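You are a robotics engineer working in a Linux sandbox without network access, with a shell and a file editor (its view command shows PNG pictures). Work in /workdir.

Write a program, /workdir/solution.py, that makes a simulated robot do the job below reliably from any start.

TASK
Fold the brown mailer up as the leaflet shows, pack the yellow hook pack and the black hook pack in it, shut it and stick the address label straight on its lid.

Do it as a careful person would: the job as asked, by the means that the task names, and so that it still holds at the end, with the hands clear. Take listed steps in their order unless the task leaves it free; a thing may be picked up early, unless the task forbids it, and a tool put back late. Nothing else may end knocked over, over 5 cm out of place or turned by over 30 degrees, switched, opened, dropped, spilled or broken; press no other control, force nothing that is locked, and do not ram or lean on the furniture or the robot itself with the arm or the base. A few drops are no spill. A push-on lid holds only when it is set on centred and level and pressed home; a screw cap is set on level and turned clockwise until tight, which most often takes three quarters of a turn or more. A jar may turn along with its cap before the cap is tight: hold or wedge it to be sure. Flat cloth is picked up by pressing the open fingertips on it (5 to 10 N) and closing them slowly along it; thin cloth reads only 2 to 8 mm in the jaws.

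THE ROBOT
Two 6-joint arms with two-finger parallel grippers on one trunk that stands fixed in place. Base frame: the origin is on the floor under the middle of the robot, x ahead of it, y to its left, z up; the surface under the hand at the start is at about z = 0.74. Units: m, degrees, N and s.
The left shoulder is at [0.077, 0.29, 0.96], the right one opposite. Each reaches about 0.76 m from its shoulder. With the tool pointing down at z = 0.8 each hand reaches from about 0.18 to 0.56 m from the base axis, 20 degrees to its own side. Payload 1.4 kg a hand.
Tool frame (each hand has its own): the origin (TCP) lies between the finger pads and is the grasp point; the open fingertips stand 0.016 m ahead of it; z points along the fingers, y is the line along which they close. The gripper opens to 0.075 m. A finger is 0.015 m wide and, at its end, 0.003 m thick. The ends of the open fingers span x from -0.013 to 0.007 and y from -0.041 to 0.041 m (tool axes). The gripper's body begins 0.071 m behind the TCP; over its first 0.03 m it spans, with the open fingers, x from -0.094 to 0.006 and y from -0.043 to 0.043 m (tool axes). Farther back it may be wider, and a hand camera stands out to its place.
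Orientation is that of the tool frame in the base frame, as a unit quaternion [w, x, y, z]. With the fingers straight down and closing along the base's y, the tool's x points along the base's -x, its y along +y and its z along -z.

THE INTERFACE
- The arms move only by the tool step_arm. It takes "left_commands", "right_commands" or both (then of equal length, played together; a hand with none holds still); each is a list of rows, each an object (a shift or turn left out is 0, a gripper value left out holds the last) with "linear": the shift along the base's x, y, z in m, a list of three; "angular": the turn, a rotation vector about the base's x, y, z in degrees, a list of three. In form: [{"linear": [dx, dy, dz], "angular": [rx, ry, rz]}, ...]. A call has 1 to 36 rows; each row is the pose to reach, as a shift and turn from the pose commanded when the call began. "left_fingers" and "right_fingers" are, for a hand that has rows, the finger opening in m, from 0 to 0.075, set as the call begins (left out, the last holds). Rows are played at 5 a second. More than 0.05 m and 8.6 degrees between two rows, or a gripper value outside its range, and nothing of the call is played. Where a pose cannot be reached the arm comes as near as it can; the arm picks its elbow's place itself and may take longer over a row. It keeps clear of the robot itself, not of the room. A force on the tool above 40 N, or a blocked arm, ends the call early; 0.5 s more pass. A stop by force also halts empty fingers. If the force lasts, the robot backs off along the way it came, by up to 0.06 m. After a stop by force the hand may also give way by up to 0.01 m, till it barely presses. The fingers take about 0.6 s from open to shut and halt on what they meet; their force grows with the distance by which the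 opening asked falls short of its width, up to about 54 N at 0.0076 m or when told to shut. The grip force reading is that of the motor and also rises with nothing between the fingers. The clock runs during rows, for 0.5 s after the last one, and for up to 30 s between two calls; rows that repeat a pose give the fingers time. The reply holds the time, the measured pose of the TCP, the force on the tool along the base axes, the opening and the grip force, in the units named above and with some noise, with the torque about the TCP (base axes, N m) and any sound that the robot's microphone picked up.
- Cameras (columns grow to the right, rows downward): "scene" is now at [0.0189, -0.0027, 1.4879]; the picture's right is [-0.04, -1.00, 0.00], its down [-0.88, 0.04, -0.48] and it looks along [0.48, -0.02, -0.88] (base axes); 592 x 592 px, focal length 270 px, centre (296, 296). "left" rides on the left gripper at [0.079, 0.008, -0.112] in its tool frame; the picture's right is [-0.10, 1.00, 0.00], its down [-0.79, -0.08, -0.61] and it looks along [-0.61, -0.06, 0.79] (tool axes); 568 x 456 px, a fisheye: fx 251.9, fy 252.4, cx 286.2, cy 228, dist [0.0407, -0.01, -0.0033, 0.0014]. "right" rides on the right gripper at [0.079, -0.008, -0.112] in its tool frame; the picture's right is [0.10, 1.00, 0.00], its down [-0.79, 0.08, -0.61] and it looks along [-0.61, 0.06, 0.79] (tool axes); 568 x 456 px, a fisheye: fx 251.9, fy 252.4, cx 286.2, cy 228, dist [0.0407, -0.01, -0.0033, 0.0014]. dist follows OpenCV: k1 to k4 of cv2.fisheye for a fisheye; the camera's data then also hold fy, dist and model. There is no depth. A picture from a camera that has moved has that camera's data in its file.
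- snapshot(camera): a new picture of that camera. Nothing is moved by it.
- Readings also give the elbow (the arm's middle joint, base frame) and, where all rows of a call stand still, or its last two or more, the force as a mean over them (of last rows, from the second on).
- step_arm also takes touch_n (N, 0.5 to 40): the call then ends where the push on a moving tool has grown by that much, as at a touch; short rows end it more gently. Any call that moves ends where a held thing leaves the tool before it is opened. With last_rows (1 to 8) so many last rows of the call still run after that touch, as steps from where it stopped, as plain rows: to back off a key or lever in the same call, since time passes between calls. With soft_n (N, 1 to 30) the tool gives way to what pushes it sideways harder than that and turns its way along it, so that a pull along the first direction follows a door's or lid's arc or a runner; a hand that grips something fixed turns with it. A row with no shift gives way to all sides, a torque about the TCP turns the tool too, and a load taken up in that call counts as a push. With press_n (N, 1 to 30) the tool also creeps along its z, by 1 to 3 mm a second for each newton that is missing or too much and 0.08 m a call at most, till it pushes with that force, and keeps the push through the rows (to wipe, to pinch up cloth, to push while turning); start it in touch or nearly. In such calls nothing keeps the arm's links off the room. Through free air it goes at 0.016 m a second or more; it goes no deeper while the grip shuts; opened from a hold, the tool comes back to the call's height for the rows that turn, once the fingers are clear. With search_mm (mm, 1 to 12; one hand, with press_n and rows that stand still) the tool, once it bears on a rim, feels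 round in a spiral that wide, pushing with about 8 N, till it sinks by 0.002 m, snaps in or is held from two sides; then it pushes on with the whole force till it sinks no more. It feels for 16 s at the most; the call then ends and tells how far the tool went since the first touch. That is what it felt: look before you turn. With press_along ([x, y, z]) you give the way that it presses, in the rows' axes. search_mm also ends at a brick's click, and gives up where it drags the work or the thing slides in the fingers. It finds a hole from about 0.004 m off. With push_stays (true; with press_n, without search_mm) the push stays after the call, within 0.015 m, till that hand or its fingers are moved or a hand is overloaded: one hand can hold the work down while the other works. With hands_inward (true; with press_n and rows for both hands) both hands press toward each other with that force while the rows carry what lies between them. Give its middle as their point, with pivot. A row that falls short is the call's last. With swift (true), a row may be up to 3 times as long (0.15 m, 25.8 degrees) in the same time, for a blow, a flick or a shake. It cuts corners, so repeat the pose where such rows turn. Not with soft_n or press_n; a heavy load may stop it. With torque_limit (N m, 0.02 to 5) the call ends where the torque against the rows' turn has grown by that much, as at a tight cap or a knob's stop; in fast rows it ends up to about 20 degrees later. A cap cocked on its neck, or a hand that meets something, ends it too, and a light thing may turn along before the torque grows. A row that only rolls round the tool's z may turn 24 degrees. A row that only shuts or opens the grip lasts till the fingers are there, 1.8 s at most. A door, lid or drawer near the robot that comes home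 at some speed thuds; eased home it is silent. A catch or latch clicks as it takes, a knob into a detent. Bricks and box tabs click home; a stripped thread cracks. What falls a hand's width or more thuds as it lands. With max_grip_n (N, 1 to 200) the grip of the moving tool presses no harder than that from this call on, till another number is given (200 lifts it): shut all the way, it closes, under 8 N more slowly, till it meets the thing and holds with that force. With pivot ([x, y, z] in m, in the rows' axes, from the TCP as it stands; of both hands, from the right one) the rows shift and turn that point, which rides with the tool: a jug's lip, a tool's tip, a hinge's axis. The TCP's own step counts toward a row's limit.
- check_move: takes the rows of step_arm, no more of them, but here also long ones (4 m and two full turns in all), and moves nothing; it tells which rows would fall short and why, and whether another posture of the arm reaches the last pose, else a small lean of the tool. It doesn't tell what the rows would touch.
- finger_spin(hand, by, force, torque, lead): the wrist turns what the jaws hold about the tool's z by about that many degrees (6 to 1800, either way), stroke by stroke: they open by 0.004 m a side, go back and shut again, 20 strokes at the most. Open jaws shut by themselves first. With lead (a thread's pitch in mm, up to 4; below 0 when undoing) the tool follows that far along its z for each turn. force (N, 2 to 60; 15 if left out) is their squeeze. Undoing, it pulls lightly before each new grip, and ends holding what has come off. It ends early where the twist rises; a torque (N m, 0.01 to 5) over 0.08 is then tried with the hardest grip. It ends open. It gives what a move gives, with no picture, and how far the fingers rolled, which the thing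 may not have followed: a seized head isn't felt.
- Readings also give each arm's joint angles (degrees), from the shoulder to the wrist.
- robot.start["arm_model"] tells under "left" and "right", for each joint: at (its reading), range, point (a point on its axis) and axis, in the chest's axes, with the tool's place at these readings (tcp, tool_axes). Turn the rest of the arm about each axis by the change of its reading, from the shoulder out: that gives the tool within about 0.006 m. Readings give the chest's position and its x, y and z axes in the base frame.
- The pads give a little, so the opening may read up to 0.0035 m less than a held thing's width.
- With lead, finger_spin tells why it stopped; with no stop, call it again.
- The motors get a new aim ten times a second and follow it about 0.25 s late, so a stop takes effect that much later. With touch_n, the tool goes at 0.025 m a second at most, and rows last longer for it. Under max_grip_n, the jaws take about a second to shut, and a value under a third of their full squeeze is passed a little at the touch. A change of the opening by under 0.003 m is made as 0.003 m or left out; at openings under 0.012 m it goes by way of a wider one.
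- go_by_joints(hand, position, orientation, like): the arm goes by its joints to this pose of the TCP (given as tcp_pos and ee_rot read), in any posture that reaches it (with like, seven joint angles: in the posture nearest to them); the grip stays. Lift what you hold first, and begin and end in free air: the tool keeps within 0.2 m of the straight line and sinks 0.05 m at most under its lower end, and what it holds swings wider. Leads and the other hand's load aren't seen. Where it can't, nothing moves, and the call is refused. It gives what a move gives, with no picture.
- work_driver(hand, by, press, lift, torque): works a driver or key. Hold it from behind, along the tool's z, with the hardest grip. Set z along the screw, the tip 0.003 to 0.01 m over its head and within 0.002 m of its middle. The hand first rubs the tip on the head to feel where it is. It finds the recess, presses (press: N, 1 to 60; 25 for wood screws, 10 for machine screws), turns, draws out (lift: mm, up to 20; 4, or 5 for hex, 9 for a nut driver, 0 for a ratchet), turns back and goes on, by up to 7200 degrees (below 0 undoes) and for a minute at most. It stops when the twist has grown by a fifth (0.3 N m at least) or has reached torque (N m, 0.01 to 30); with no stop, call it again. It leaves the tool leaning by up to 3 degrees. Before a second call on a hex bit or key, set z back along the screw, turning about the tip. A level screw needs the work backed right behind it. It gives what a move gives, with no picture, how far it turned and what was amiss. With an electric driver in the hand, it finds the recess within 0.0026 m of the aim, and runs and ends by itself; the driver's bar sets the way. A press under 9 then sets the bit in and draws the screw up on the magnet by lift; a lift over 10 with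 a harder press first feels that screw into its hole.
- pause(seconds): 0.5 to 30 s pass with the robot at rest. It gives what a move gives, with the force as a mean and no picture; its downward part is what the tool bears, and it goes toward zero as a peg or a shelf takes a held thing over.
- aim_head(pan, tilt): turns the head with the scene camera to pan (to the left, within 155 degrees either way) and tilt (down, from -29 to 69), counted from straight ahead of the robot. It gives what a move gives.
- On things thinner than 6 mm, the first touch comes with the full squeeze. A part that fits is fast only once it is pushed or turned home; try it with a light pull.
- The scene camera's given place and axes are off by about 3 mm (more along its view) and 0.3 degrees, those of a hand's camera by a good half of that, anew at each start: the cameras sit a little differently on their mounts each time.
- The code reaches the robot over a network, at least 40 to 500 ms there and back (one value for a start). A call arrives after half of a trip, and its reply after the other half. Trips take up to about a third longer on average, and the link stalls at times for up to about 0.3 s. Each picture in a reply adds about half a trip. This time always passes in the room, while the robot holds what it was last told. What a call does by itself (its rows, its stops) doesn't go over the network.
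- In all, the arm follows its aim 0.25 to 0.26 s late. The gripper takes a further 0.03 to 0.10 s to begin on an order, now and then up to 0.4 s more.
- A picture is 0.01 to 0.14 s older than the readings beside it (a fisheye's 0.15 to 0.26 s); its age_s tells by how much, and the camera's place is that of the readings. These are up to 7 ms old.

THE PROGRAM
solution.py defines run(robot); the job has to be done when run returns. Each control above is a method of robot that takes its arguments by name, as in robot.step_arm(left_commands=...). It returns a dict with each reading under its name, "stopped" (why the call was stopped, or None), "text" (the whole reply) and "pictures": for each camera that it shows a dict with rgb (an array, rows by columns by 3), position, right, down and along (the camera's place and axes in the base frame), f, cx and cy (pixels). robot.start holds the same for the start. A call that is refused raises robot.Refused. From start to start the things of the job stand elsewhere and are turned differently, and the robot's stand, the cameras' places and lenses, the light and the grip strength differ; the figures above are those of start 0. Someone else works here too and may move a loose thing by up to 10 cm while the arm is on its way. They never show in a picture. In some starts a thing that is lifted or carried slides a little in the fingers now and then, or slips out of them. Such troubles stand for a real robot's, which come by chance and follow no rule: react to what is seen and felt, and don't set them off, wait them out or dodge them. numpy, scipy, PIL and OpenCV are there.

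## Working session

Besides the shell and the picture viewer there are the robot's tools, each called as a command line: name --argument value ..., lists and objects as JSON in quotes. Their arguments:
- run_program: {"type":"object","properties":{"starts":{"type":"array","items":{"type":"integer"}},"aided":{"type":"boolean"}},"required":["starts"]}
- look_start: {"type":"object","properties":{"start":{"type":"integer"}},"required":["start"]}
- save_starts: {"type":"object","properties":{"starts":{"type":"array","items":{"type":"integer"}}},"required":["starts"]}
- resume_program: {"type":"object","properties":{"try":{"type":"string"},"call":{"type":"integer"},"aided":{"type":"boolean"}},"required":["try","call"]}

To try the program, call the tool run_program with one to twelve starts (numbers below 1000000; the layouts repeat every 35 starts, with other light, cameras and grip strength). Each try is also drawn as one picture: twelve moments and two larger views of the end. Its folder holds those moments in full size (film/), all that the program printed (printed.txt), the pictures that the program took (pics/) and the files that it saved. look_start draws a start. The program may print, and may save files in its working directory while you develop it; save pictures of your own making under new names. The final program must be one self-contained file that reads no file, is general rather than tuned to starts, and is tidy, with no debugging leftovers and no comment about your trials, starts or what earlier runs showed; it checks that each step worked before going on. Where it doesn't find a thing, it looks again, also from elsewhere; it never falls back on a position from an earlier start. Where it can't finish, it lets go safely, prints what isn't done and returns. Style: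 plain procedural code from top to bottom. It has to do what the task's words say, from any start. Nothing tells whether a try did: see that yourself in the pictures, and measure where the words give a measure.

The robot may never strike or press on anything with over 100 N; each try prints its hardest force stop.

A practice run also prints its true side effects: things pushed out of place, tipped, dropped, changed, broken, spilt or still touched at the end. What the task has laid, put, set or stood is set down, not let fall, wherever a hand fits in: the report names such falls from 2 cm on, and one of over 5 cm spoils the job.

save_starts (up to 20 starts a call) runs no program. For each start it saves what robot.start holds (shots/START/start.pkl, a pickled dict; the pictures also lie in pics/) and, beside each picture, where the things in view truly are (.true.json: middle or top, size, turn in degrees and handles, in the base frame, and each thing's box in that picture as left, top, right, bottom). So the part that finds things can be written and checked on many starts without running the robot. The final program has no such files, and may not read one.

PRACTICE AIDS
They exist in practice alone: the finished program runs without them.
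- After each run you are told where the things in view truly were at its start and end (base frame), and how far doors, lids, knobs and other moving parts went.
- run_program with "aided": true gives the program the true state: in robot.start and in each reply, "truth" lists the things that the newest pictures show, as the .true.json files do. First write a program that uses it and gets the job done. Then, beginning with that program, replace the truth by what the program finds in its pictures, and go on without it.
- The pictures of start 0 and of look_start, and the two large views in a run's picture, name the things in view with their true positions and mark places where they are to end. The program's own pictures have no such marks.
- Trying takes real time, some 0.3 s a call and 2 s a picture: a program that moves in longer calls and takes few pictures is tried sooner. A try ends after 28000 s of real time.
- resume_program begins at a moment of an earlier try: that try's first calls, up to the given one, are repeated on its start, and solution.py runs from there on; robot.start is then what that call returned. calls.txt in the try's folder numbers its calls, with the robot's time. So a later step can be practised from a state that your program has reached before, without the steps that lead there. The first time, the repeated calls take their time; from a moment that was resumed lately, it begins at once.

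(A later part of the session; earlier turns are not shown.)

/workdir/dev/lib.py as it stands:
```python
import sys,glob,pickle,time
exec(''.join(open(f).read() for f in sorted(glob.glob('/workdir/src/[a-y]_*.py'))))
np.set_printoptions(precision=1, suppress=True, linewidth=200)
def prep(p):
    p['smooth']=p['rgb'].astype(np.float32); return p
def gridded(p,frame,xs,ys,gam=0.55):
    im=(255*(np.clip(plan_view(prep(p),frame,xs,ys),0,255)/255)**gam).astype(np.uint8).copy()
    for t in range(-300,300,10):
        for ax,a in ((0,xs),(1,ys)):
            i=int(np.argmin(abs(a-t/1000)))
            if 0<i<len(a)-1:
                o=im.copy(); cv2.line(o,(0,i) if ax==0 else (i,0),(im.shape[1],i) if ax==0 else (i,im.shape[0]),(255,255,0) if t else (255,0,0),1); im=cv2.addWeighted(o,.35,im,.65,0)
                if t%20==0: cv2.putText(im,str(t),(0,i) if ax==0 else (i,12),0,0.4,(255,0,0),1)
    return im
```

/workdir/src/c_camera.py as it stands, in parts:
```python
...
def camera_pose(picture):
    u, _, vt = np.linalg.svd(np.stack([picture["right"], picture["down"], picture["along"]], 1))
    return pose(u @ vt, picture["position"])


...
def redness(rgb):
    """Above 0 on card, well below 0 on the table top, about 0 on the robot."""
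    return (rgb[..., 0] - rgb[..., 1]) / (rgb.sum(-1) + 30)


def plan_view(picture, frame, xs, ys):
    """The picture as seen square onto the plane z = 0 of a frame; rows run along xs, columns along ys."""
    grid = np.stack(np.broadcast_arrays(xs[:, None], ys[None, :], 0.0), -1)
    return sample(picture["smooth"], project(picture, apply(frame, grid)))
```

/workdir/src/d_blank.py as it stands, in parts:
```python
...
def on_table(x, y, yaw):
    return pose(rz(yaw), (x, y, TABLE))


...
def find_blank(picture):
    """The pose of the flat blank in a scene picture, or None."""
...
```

```bash
cd /workdir; for r in 036 040 045 051 052; do echo "## $r"; cut -c1-210 runs/${r}_start0/printed.txt | head -40; done
```

```text
## 036
[36] :  | box [0.391, 0.018, 0.741] -10.0 t0
[38] dragged:  | box [0.389, 0.007, 0.742] -3.0 t0
(46.1,27.7|5,-0|27.9) (49.0,2.6|3,3|10.4) (20.5,19.4|-1,2|48.6) True
[55] ear: F=19 rfe=25 | box [0.388, 0.007, 0.742] -3.0 t0
  r tip [-102.2  -23.7   33.1] aim [-105.8  -25.4   30.2] F [-2.5 -1.7 -3.8] w 0.0 rot [ 0.4 -1.  -0.2]
[59] 40: F=40 rfe=25 | box [0.388, 0.007, 0.741] -3.0 t0
  r tip [-76.4 -24.   52.1] aim [-80.4 -25.4  48.9] F [-2.8  0.1 -3.5] w 0.0 rot [ 0.5 -0.8 -0.3]
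[60] 70: F=70 rfe=25 
  r tip [-52.2 -27.9  43.3] aim [-36.4 -30.   45.3] F [-7.9  0.2  1.5] w 0.0 rot [0.2 2.6 1.4]
[61] 120: F=96 rfe=25 
  r tip [-46.2 -26.3  40.3] aim [-19.8 -30.   32.7] F [-10.1  -1.3  11.1] w 0.0 rot [0.9 5.4 1.5]
[62] 145: F=104 rfe=22 lbe=1 lo=1 ro=-4 rt=3 | box [0.388, 0.007, 0.743] -3.0 t1
[66] rel: F=59 rfe=21 lbe=1 lo=1 | box [0.388, 0.007, 0.742] -3.0 t0
CHECKPOINT a 67
## 040
[70] pinched: F=58 rfe=21 lbe=1 lo=1 rt=1 | box [0.387, 0.008, 0.742] -3.0 t0
[72] lifted: F=47 rfe=21 lbe=1 lo=1 ro=4 rt=2 ri=1 lw=1 | box [0.369, -0.008, 0.784] 14.0 t14
  l tip [125.4 120.   55.8] aim [126.5 119.8  56.9] F [-3.  -0.8  1.7] w 2.0 rot [-0.2  0.4  0.2]
[74] pinch: F=46 Lid=3 rfe=21 lbe=1 lo=1 ro=4 rt=2 lw=11 | box [0.368, -0.008, 0.783] 14.0 t14
[79] held: F=59 B=19 Lid=4 rfe=21 lbe=1 lo=1 ro=1 lw=27 | box [0.381, -0.005, 0.741] 4.0 t0
  l tip [ 55.2  90.7 119.4] aim [ 51.1  89.7 116.6] F [ 4.  -0.3  2.1] w 2.0 rot [-0.3 -2.4 -0.1]
[80] 97: F=59 B=87 Lid=2 rfe=21 lbe=1 lo=1 ro=1 lw=12 
[81] rest: F=59 B=53 Lid=1 rfe=21 lbe=1 lo=1 ro=1 lw=13 
[84] held: F=59 B=52 Lid=1 rfe=21 lbe=1 rt=1 ri=1 lw=13 | box [0.379, -0.005, 0.742] 4.0 t0
[85] open: F=59 B=48 Lid=1 rfe=21 lbe=1 rt=1 ri=1 lw=13 
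[86] slid: B=47 Lid=1 rfe=21 lbe=1 rt=1 ri=1 lw=13 
  l tip [57.5 66.9 78.3] aim [58.  66.  79.5] F [ 4.6 -0.5 -1.9] w 50.8 rot [-0.1 -0.5 -0.1]
[88] 90: B=91 Lid=1 rfe=21 lbe=1 ro=1 rt=1 ri=1 lw=12 | box [0.379, -0.005, 0.743] 4.0 t1
  l tip [16.5 67.7 67.6] aim [18.8 66.  69.8] F [4.6 0.1 0.1] w 50.5 rot [ 0.6  0.5 -0. ]
[89] 120: Lid=1 rfe=21 lbe=1 rt=1 ri=1 lw=9 | box [0.379, -0.005, 0.742] 4.0 t0
  l tip [-7.1 71.2 48.1] aim [-8.9 66.  44.1] F [ 0.4 12.3  9.5] w 34.5 rot [-0.3 -1.5 -0.5]
[90] 148: rfe=21 lbe=-6 rbe=-6 rt=1 ri=1 lw=5 | box [0.377, -0.006, 0.741] 5.0 t0
  l tip [-6.7 72.  46.5] aim [-8.9 66.  44.1] F [-4.1 13.9 11.5] w 34.5 rot [ 0.1 -1.8 -0.6]
[ 2.9 -5.  -5.5]
[93] 148: rfe=21 lbe=-12 rbe=-12 rt=1 ri=1 lw=5 
[95] back: B=83 Lid=1 rfe=21 lbe=-1 rbe=-1 rt=1 ri=1 lw=9 | box [0.377, -0.006, 0.742] 5.0 t0
[97] rel: rfe=21 lbe=-1 rbe=-1 rt=1 ri=1 lw=9 | box [0.377, -0.006, 0.741] 5.0 t0
CHECKPOINT b 98
## 045
  r tip [-53.3 -53.7  35.2] aim [-57.6 -55.   33.5] F [-1.5  0.  11.1] w 2.3 rot [ 0.2 -1.   0.3]
[102] front: F=87 B=81 rfe=21 lbe=-1 rbe=-1 rt=1 lw=9 | box [0.378, -0.004, 0.741] 5.0 t0
  l tip [17.2 71.4 20.7] aim [17.5 71.3 20.1] F [-0.3  1.  -2.7] w 0.0 rot [-0.2 -0.2  0.2]
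[105] 115: F=87 B=78 rfe=21 lbe=116 rt=1 lw=9 | box [0.378, -0.003, 0.741] 5.0 t0
  l tip [42.8 47.8 22.6] aim [39.8 47.7 21.2] F [-2.3  0.8  1.6] w 0.0 rot [-0.4 -0.7  0.2]
[106] 158: F=87 B=72 Lid=1 rfe=21 lbe=157 rt=1 lw=9 | box [0.378, -0.004, 0.741] 5.0 t0
[107] rel: F=87 rfe=21 lbe=84 rbe=-1 rt=1 lw=9 
  l tip [-39.6  50.7  45.4] aim [-36.2  51.8  46.2] F [0.7 1.1 0. ] w 0.0 rot [-0.4  0.8 -0.1]
[109] 152: F=87 B=72 lfe=158 rfe=21 lbe=84 rbe=-1 rt=1 | box [0.379, -0.004, 0.741] 5.0 t0
[110] rel: F=87 lfe=84 rfe=21 lbe=84 rbe=-1 rt=1 lw=9 
[113] fwd: F=88 B=92 Lid=1 lfe=84 rfe=21 lbe=84 rt=1 lw=12 | box [0.379, -0.005, 0.742] 4.0 t1
[116] repushed: F=87 B=83 rfe=21 lbe=84 rbe=-1 rt=1 lw=12 | box [0.379, -0.005, 0.741] 4.0 t0
CHECKPOINT c 116
  ! 117 the left forearm leant on something, up to 13 N | stopped in row 18 (left hand): the arm was blocked; the commanded pose is now the measured one
[118] tilted: F=78 B=82 lfe=84 rfe=21 rbe=-1 lo=-1 ro=2 rt=7 ri=6 | box [0.404, 0.022, 0.782] 6.0 t16
  ! 119 the left forearm leant on something, up to 26 N | stopped in row 4 (left hand): the arm was blocked; the commanded pose is now the measured one
  ! 120 the left forearm leant on something, up to 4 N
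[120] down: F=84 B=81 lfe=84 rfe=21 rbe=-1 lt=1 li=1 ro=1 rt=1 ri=1 | box [0.393, 0.002, 0.743] 5.0 t1
  l tip [-18.5 149.4  93.9] aim [-20.  148.2  90.5] F [ 0.5 -0.5 -4.1] w 0.0 rot [-0.5 -0.1  0.7]
[121] 50: F=85 lfe=84 rfe=21 lbe=84 rbe=-1 lt=1 li=1 ro=1 rt=1 lw=12 | box [0.392, 0.002, 0.742] 5.0 t0
  l tip [-15.9  65.1 101.3] aim [-15.   63.  102.1] F [-1.4  2.5  2.7] w 60.0 rot [0.1 0.2 0.7]
[122] 90: F=85 lfe=84 rfe=21 lbe=84 rbe=-1 lt=1 li=1 ro=1 rt=1 lw=12 | box [0.392, 0.002, 0.742] 4.0 t0
  l tip [-18.3  49.3  68.4] aim [-15.   43.1  71.2] F [ 0.1 -1.  -2.5] w 60.0 rot [1.3 0.6 0.5]
[123] flat: F=85 B=80 lfe=84 rfe=21 lbe=84 lt=1 li=1 ro=1 rt=1 lw=12 
  l tip [-21.1  65.6  39.5] aim [-15.   51.1  48.7] F [-0.9  2.   0.7] w 46.1 rot [2.7 1.2 0.8]
[125] 125: F=85 lfe=84 rfe=21 lbe=84 rbe=-1 lt=1 li=1 ro=1 rt=1 lw=12 
  l tip [-16.4  71.4  31.4] aim [-15.   64.7  32.8] F [ 0.5  2.4 -0.6] w 26.1 rot [ 1.2 -0.3  0.2]
[127] 158: F=85 B=80 lfe=84 rfe=21 lbe=84 lt=1 li=1 ro=1 rt=1 lw=12 
  l tip [-15.4  91.4  28.6] aim [-15.  85.  25.] F [-1.8  4.1  4.6] w 2.0 rot [ 1.  -0.5  0.3]
[129] pinch: F=85 B=80 lfe=91 rfe=21 lbe=84 lt=1 li=1 ro=1 rt=1 lw=12 | box [0.391, 0.001, 0.742] 4.0 t0
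[131] open: F=85 B=80 lfe=84 rfe=21 lbe=84 lt=1 li=1 ro=1 rt=1 lw=12 
[132] rel: F=85 B=80 lfe=84 rfe=21 lbe=84 rbe=-1 ro=1 rt=1 ri=1 lw=12 
CHECKPOINT d 134
## 051
[118] tilted: F=86 B=83 lfe=84 rfe=21 rbe=-1 ro=3 rt=5 ri=1 | box [0.379, -0.006, 0.761] 4.0 t8
[120] down: F=88 B=82 lfe=84 rfe=21 lbe=84 rbe=-1 lo=10 lt=9 li=8 rt=1 | box [0.38, -0.008, 0.741] 4.0 t0
  l tip [-20.7 150.1  86.6] aim [-20.  148.2  90.5] F [-0.7  0.5 -0.8] w 0.0 rot [0.4 0.6 0.5]
[121] 50: F=88 lfe=84 rfe=21 lbe=84 rbe=-1 lo=47 lt=9 li=8 rt=1 lw=12 
  l tip [-16.1  65.7  99.6] aim [-15.   63.  102.1] F [-1.3  5.   2.1] w 60.0 rot [0.3 0.6 0.5]
[122] 90: F=88 lfe=90 rfe=21 lbe=90 rbe=-1 lo=90 lt=16 li=12 rt=1 lw=12 
  l tip [-15.1  44.7  72.8] aim [-15.   43.1  71.2] F [0.3 2.4 1.5] w 60.0 rot [-0.2  0.3  0.4]
[123] flat: F=88 B=82 lfe=90 rfe=21 lbe=90 lo=90 lt=63 li=20 rt=1 lw=12 
  l tip [-0.4 49.1 49.4] aim [ 0.  51.1 48.7] F [-0.  -0.6  3.9] w 46.1 rot [-0.9  0.4 -0.1]
[124] 125: F=88 B=82 lfe=90 rfe=21 lbe=90 lo=90 lt=71 li=53 rt=1 lw=12 
  l tip [11.4 62.  30. ] aim [15.  60.2 32.6] F [-1.7  2.6  2.8] w 28.4 rot [ 0.1  0.8 -0.2]
[125] 158: F=88 B=83 lfe=90 rfe=21 lbe=90 lo=90 lt=77 li=79 rt=1 lw=12 
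  l tip [24.7 76.6 22.8] aim [26. 78. 21.] F [-3.5  2.7  7.7] w 28.4 rot [-0.2  0.2 -0.2]
[126] at: F=88 B=83 lfe=90 rfe=21 lbe=90 lo=90 lt=81 li=78 rt=1 lw=12 | box [0.381, -0.008, 0.741] 4.0 t0
  l tip [25.8 84.4 24.3] aim [26. 85. 21.] F [-2.1  3.2  5.4] w 9.0 rot [-0.1  0.1 -0.5]
[128] pinch: F=87 B=84 lfe=90 rfe=21 lbe=90 lo=90 lt=72 li=109 rt=1 lw=12 | box [0.381, -0.009, 0.742] 3.0 t0
  l tip [25.7 84.3 24.4] aim [26. 85. 21.] F [-1.9  0.2  4.6] w 9.3 rot [-0.2  0.1 -0.4]
[129] light: F=87 B=84 lfe=90 rfe=21 lbe=90 lo=90 lt=72 li=108 rt=1 lw=12 
  ! 130 heard: click, click
  l tip [26.8 80.6 23.8] aim [26. 85. 14.] F [-7.1  3.1 17.7] w 9.3 rot [-0.9 -0.5 -0.3]
[130] down 5: F=87 B=87 lfe=90 rfe=21 lbe=90 lo=90 lt=82 li=98 rt=1 lw=12 | box [0.381, -0.009, 0.741] 3.0 t0
  ! 131 stopped in row 4 (left hand): the arm was blocked; the commanded pose is now the measured one
  l tip [27.7 82.6 24. ] aim [27.7 82.6 24. ] F [-0.6  2.   4.9] w 9.3 rot [0. 0. 0.]
[131] down 10: F=88 B=88 lfe=90 rfe=21 lbe=90 lo=90 lt=90 li=91 rt=1 lw=12 | box [0.384, -0.009, 0.742] 3.0 t1
  ! 132 stopped in row 6 (left hand): the arm was blocked; the commanded pose is now the measured one
  l tip [29.5 80.6 23.7] aim [29.5 80.6 23.7] F [-0.7  2.3  6.5] w 9.3 rot [0. 0. 0.]
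[132] down 14: F=88 B=88 lfe=90 rfe=21 lbe=90 lo=90 lt=90 li=90 rt=1 lw=12 | box [0.386, -0.01, 0.743] 3.0 t1
[134] open: F=88 B=88 lfe=90 rfe=21 lbe=90 lo=90 lt=90 li=90 rt=1 lw=12 | box [0.385, -0.009, 0.743] 3.0 t1
[135] rel: F=88 Lid=1 lfe=90 rfe=21 lbe=90 lo=90 lt=90 li=90 rt=1 lw=12 | box [0.381, -0.007, 0.743] 5.0 t1
CHECKPOINT d 137
## 052
[140] : F=88 B=88 lfe=90 rfe=21 lbe=90 lo=90 lt=90 li=90 rt=1 lw=12 | box [0.376, -0.006, 0.741] 5.0 t0
  l tip [-65.9  37.6  21.9] aim [-57.6  42.   33.5] F [-0.3  1.9 11.1] w 2.0 rot [ 2.7  0.5 -1. ]
[145] held: F=88 B=88 lfe=90 rfe=21 lbe=90 rbe=-1 lo=90 lt=89 li=90 rt=1 | box [0.367, -0.009, 0.742] 4.0 t0
[149] back ear: F=88 lfe=90 rfe=21 lbe=90 rbe=86 lo=90 lt=89 li=90 rt=1 
[152] front ear: F=89 B=88 lfe=90 rfe=87 lbe=90 rbe=86 lo=90 lt=89 li=90 rt=1 
[154] tilted: F=89 B=88 lfe=90 rfe=87 lbe=90 lo=90 lt=89 li=90 rt=1 ri=1 lw=12 | box [0.365, -0.008, 0.76] 3.0 t12
[156] down: F=89 B=88 lfe=90 rfe=87 lbe=90 rbe=86 lo=90 lt=89 li=90 ro=14 rt=9 ri=8 | box [0.367, -0.007, 0.742] 4.0 t0
[157] 50: F=89 lfe=90 rfe=87 lbe=90 rbe=86 lo=90 lt=89 li=90 ro=50 rt=8 ri=7 
  r tip [-18.3 -44.7  69.9] aim [-15.  -43.1  71.2] F [-2.1 -1.5 -0.5] w 60.3 rot [0.4 0.5 0.3]
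[158] flat: F=88 lfe=90 rfe=90 lbe=90 rbe=90 lo=90 lt=89 li=90 ro=90 rt=75 ri=12 | box [0.367, -0.007, 0.741] 4.0 t0
  r tip [  9.4 -62.1  29.9] aim [ 15.  -60.2  32.6] F [-0.8 -2.5  3.3] w 26.7 rot [0.2 0.7 0.1]
[160] 158: F=89 B=88 lfe=90 rfe=89 lbe=90 rbe=89 lo=90 lt=89 li=90 ro=89 rt=98 ri=56 | box [0.367, -0.006, 0.742] 4.0 t0
  r tip [ 21.4 -80.9  23.7] aim [ 26. -85.  26.] F [-0.9 -0.6 -0.5] w 17.4 rot [2.1 0.5 0.8]
[162] pinch: F=88 B=88 lfe=90 rfe=90 lbe=90 rbe=90 lo=90 lt=89 li=90 ro=90 rt=79 ri=89 | box [0.368, -0.006, 0.742] 4.0 t0
  r tip [ 25.4 -81.4  27.4] aim [ 26. -85.  23.] F [-2.7 -0.3 15.6] w 8.7 rot [ 1.3 -0.7  1.2]
[164] 8: F=88 lfe=90 rfe=90 lbe=90 rbe=90 lo=90 lt=89 li=90 ro=90 rt=77 ri=103 | box [0.368, -0.005, 0.741] 5.0 t0
  r tip [ 26.6 -79.6  29.6] aim [ 26. -85.  23.] F [-1.6 -0.7 17.8] w 8.7 rot [ 1.3 -1.1  1. ]
[165] 13: F=88 lfe=90 rfe=90 lbe=90 rbe=90 lo=90 lt=89 li=90 ro=90 rt=78 ri=103 
  r tip [ 26.1 -81.3  27.1] aim [ 26. -85.  23.] F [-2.4 -0.9 22.2] w 8.7 rot [ 1.  -0.9  1. ]
[166] 18: F=88 lfe=90 rfe=90 lbe=90 rbe=90 lo=90 lt=89 li=90 ro=90 rt=78 ri=102 
False
[169] rolled: F=88 lfe=90 rfe=90 lbe=90 rbe=90 lo=90 lt=89 li=90 ro=90 rt=79 ri=100 | box [0.367, -0.006, 0.742] 4.0 t0
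[174] parked: lfe=90 rfe=90 lo=90 lt=89 li=90 ro=90 rt=79 ri=100 lw=12 | box [0.367, -0.006, 0.741] 4.0 t0
CHECKPOINT e 174
```

```bash
cd /workdir; cat > dev/t_wall.py <<'E'
exec(open('/workdir/dev/lib.py').read())
import json
def load(f):
    p=json.load(open(f[:-4]+'.json')); p['rgb']=cv2.imread(f)[:,:,::-1].copy()
    if 'camera' in p and isinstance(p['camera'],dict): p.update(p['camera'])
    p['pose']=camera_pose(p); p['smooth']=p['rgb'].astype(np.float32); return p
if __name__=='__main__':
  f=sorted(glob.glob('runs/053_start0/pics/*scene.png'))[-1]; print(json.load(open(f[:-4]+'.json')))
  p=load(f)
  def back(u,v,z):
    d=p['pose'][:3,:3]@[(u-p['cx'])/p['f'],(v-p['cy'])/p['f'],1]; c=p['pose'][:3,3]; return np.round(c+d*(z-c[2])/d[2],3)*1000
  print(back(193,512,0),back(187,590,0))
  im=(255*(p['rgb'][:,:,::-1]/255.)**0.7).astype(np.uint8); cv2.imwrite('dev/m.png',cv2.resize(im,None,fx=1.7,fy=1.7,interpolation=cv2.INTER_CUBIC))
E
python3 dev/t_wall.py; grep -n "!" runs/054_start0/printed.txt | cut -c1-300
```

```text
{'position': [0.0189, -0.0027, 1.4879], 'right': [-0.0406, -0.9992, 0.0], 'down': [-0.878, 0.0357, -0.4773], 'along': [0.4769, -0.0194, -0.8788], 'f': 269.8, 'cx': 296.0, 'cy': 296.0, 'age_s': 0.052}
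[-230.  458.    0.] [-474.  447.    0.]
1:  ! 189 stopped in row 3 (left hand): the force on the tool passed its limit at 40 N (the readings are from after the stop); the commanded pose is now the measured one
```

View /workdir/dev/m.png

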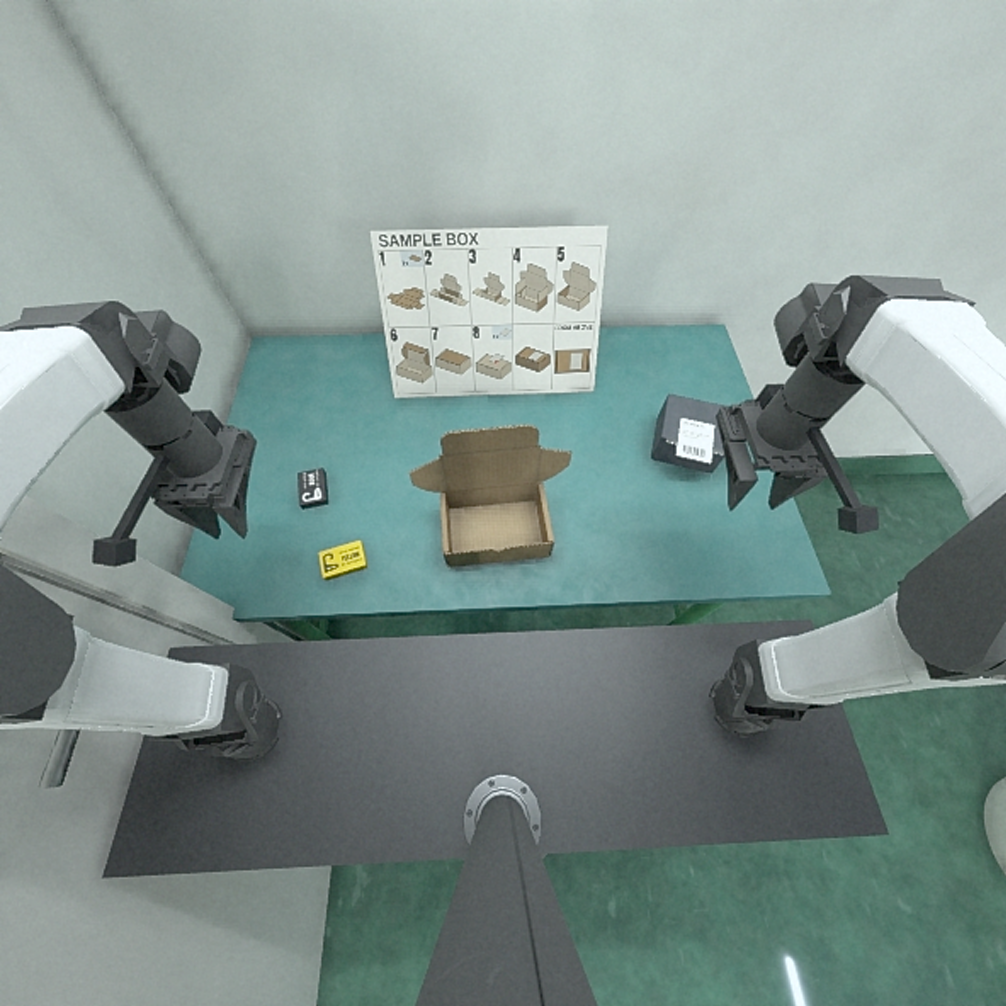

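```bash
cd /workdir; cat >> dev/t_wall.py <<'E'
  for n,(u,v) in dict(backleft=(250,337),left=(181,578),cut=(232,603),cut2=(234,618),frontright=(829,595),backright=(725,325),leafl=(395,397),leafr=(595,392)).items(): print(n,back(u/1.7,v/1.7,0.74))
  for (u,v) in ((0,530),(181,580),(0,560),(232,605),(20,0),(240,325)):
    print((u,v),[back(u/1.7,v/1.7,z)[:2] for z in (0.74,0.9,1.0,1.1)])
E
python3 dev/t_wall.py | tail -14
```

```text
backleft [885. 548. 740.]
left [302. 535. 740.]
cut [255. 438. 740.]
cut2 [229. 429. 740.]
frontright [ 228. -557.  740.]
backright [ 880. -560.  740.]
leafl [690. 200. 740.]
leafr [ 687. -226.  740.]
(0, 530) [array([407., 887.]), array([324., 697.]), array([272., 578.]), array([220., 459.])]
(181, 580) [array([299., 534.]), array([239., 420.]), array([201., 348.]), array([164., 276.])]
(0, 560) [array([348., 860.]), array([278., 675.]), array([234., 560.]), array([190., 445.])]
(232, 605) [array([251., 437.]), array([202., 343.]), array([171., 284.]), array([139., 226.])]
(20, 0) [array([3142., 2091.]), array([2474., 1643.]), array([2056., 1363.]), array([1639., 1083.])]
(240, 325) [array([926., 580.]), array([732., 455.]), array([611., 377.]), array([490., 299.])]
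```

```bash
cd /workdir; cp -r src src_old; cat > dev/t_col.py <<'E'
exec(open('/workdir/dev/lib.py').read())
import json
for s in range(0,35):
    st=pickle.load(open(f'shots/{s}/start.pkl','rb')); p=prep(dict(st['pictures']['scene'])); p['pose']=camera_pose(p)
    b=find_blank(p)
    tr=[t for t in json.load(open(f'shots/{s}/pics/000_scene.true.json'))['things'] if t['name']=='brown mailer']
    b=on_table(*tr[0]['centre'][:2],tr[0]['yaw']+90) if tr else b
    v=plan_view(p,b,np.arange(-.2,.35,.004),np.arange(-.3,.3,.004)).reshape(-1,3); r=redness(v)
    card=np.median(v[r>0.05],0); tab=np.median(v[r<-0.08],0)
    im=p['smooth']; white=np.median(im[(im.sum(-1)>np.percentile(im.sum(-1),97))],0); plate=np.median(im[430:450,200:260].reshape(-1,3),0); floor=np.median(im[530:580,400:450].reshape(-1,3),0)
    print(s,'card',card,'%.3f'%redness(card),'tab',tab,'%.3f'%redness(tab),'white',white,'%.3f'%redness(white),'plate',plate,'%.3f'%redness(plate),'floor',floor, st['pictures']['scene']['f'], st.get('head pan, tilt'))
E
python3 dev/t_col.py | awk 'NR%2==1'; python3 -c "
import pickle;st=pickle.load(open('/workdir/shots/0/start.pkl','rb'));print(st.keys())"; python3 - <<'E'
import pickle,numpy as np
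np.set_printoptions(precision=0,suppress=True)
print(pickle.load(open('/workdir/dev/spheres.pkl','rb')))
E
```

```text
0 card [90.4 78.4  5.7] 0.059 tab [ 74.9 123.2 121.3] -0.138 white [233. 248. 253.] -0.020 plate [64. 70. 72.] -0.025 floor [54. 89. 76.] 269.8 [-2.3, 61.5]
2 card [172.  141.2  97.2] 0.070 tab [ 74.4 109.7  99. ] -0.113 white [251. 250. 244.] 0.001 plate [64. 62. 58.] 0.009 floor [43. 65. 52.] 245.3 [7.7, 59.6]
4 card [168.3 139.2 102. ] 0.066 tab [ 74.3 114.2 108.5] -0.122 white [245. 238. 233.] 0.009 plate [56. 55. 54.] 0.005 floor [48. 46. 46.] 239.3 [44.7, 50.2]
6 card [167.6 140.8 100.3] 0.061 tab [ 73.9 114.6 106.4] -0.125 white [229. 227. 220.] 0.003 plate [63. 62. 60.] 0.005 floor [50. 75. 62.] 229.2 [5.7, 58.7]
8 card [nan nan nan] nan tab [ 79.5 133.9 131.3] -0.145 white [236. 242. 235.] -0.008 plate [71. 75. 77.] -0.016 floor [50. 54. 56.] 285.8 [11.1, 57.2]
10 card [173.4 147.3 105.7] 0.057 tab [ 67.1 102.2  95.8] -0.119 white [255. 255. 255.] 0.000 plate [66. 66. 64.] 0.000 floor [56. 88. 74.] 276.6 [-7.4, 59.8]
12 card [129.3 109.9  83.9] 0.055 tab [ 67.2 108.  107.1] -0.131 white [238. 240. 241.] -0.003 plate [53. 55. 57.] -0.010 floor [40. 66. 57.] 231.2 [9.3, 59.4]
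14 card [168.3 144.2 103.7] 0.054 tab [ 83.8 130.8 122.9] -0.128 white [253. 253. 254.] 0.000 plate [78. 79. 77.] -0.004 floor [42. 66. 54.] 273.5 [2.9, 61.1]
16 card [113.4  96.3  67.4] 0.056 tab [57.4 90.4 82.5] -0.127 white [219. 224. 212.] -0.007 plate [48. 49. 46.] -0.006 floor [45. 71. 59.] 257.5 [14.2, 61.0]
18 card [168.  129.2  88.7] 0.093 tab [ 74.4 105.2  93.9] -0.102 white [254. 244. 228.] 0.013 plate [67. 60. 56.] 0.033 floor [59. 81. 63.] 224.1 [4.1, 52.7]
20 card [146.3 117.6  79.9] 0.077 tab [57.3 85.4 75.6] -0.113 white [237. 229. 212.] 0.011 plate [63.  60.  55.5] 0.014 floor [53. 78. 60.] 303.7 [-2.6, 58.2]
22 card [128.6 110.3  82.4] 0.052 tab [ 72.1 116.8 113.6] -0.135 white [235. 248. 255.] -0.017 plate [70. 72. 73.] -0.008 floor [54. 57. 59.] 301.9 [12.0, 58.2]
24 card [218.3 180.4 129.8] 0.068 tab [ 87.5 126.2 116.2] -0.108 white [255. 255. 255.] 0.000 plate [79. 76. 73.] 0.012 floor [51. 49. 47.] 285.7 [17.5, 56.6]
26 card [141.5 108.1  74.7] 0.094 tab [ 76.2 108.3  97.2] -0.103 white [254. 243. 234.] 0.014 plate [79. 71. 66.] 0.033 floor [53. 72. 58.] 297.5 [5.2, 61.9]
28 card [162.5 133.9  95.5] 0.068 tab [ 71.1 105.   96.8] -0.112 white [232. 232. 232.] 0.000 plate [58. 56. 54.] 0.010 floor [56. 84. 69.] 223.7 [-0.1, 61.2]
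30 card [134.7 109.9  79.5] 0.070 tab [52.1 79.8 75.6] -0.117 white [216. 212. 207.] 0.006 plate [48. 47. 46.] 0.006 floor [38. 40. 40.] 273.7 [4.4, 56.3]
32 card [118.3 101.   81.6] 0.052 tab [ 94.5 151.7 156.4] -0.132 white [255. 255. 255.] 0.000 plate [87. 91. 98.] -0.013 floor [43. 70. 62.] 291.6 [7.2, 62.4]
34 card [164.6 141.9 104.9] 0.052 tab [ 77.2 122.  117.3] -0.129 white [255. 255. 255.] 0.000 plate [70. 72. 72.] -0.008 floor [54. 57. 59.] 267.8 [10.5, 57.1]
dict_keys(['stopped', 'text', 'time', 'left_tcp_pos', 'left_ee_rot', 'left_ft_force', 'left_torque', 'left_gripper_width', 'left_grasp_force', 'left_joint angles', 'left_elbow', 'right_tcp_pos', 'right_ee_rot', 'right_ft_force', 'right_torque', 'right_gripper_width', 'right_grasp_force', 'right_joint angles', 'right_elbow', 'chest position', 'chest axes', 'head pan, tilt', 'pictures', 'arm_model'])
(array([1, 1, 1, 1, 2, 2, 2, 2, 2, 2, 2, 3, 3, 4, 4, 4, 4, 4, 4, 4, 4, 1,
       1, 0, 0]), array([[ 242.,    9.,   66.,   40.],
       [ 252.,   -4.,   60.,   44.],
       [ 217.,   -3.,   59.,   45.],
       [ 134.,    2.,   63.,   37.],
       [  -0.,    1.,  -17.,   45.],
       [   7.,    0.,  -65.,   31.],
       [  84.,   16.,  -82.,   14.],
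       [  78.,   -6.,  -89.,   19.],
       [  67.,    1.,  -48.,   30.],
       [  93.,  -32.,  -75.,    0.],
       [  58.,   -0.,  -73.,   30.],
       [  10.,    0.,  -14.,   27.],
       [ -15.,    5.,  -13.,   25.],
       [ -39.,  -11., -144.,   19.],
       [ -89.,   29.,  -61.,    8.],
       [ -93.,  -17.,  -54.,    5.],
       [   5.,   38.,  -67.,    2.],
       [  -9.,  -36.,  -67.,    8.],
       [ -83.,  -35.,  -74.,    9.],
       [  87.,   -0., -124.,   10.],
       [ -93.,   11., -115.,    4.],
       [   0.,    0.,    0.,   62.],
       [  60.,    0.,   50.,   55.],
       [   0.,    0.,  200.,   45.],
       [   0.,    0.,  130.,   45.]]))
numpy/_core/fromnumeric.py:3860: RuntimeWarning: Mean of empty slice.
  return _methods._mean(a, axis=axis, dtype=dtype,
numpy/_core/_methods.py:136: RuntimeWarning: invalid value encountered in divide
  ret = um.true_divide(
```

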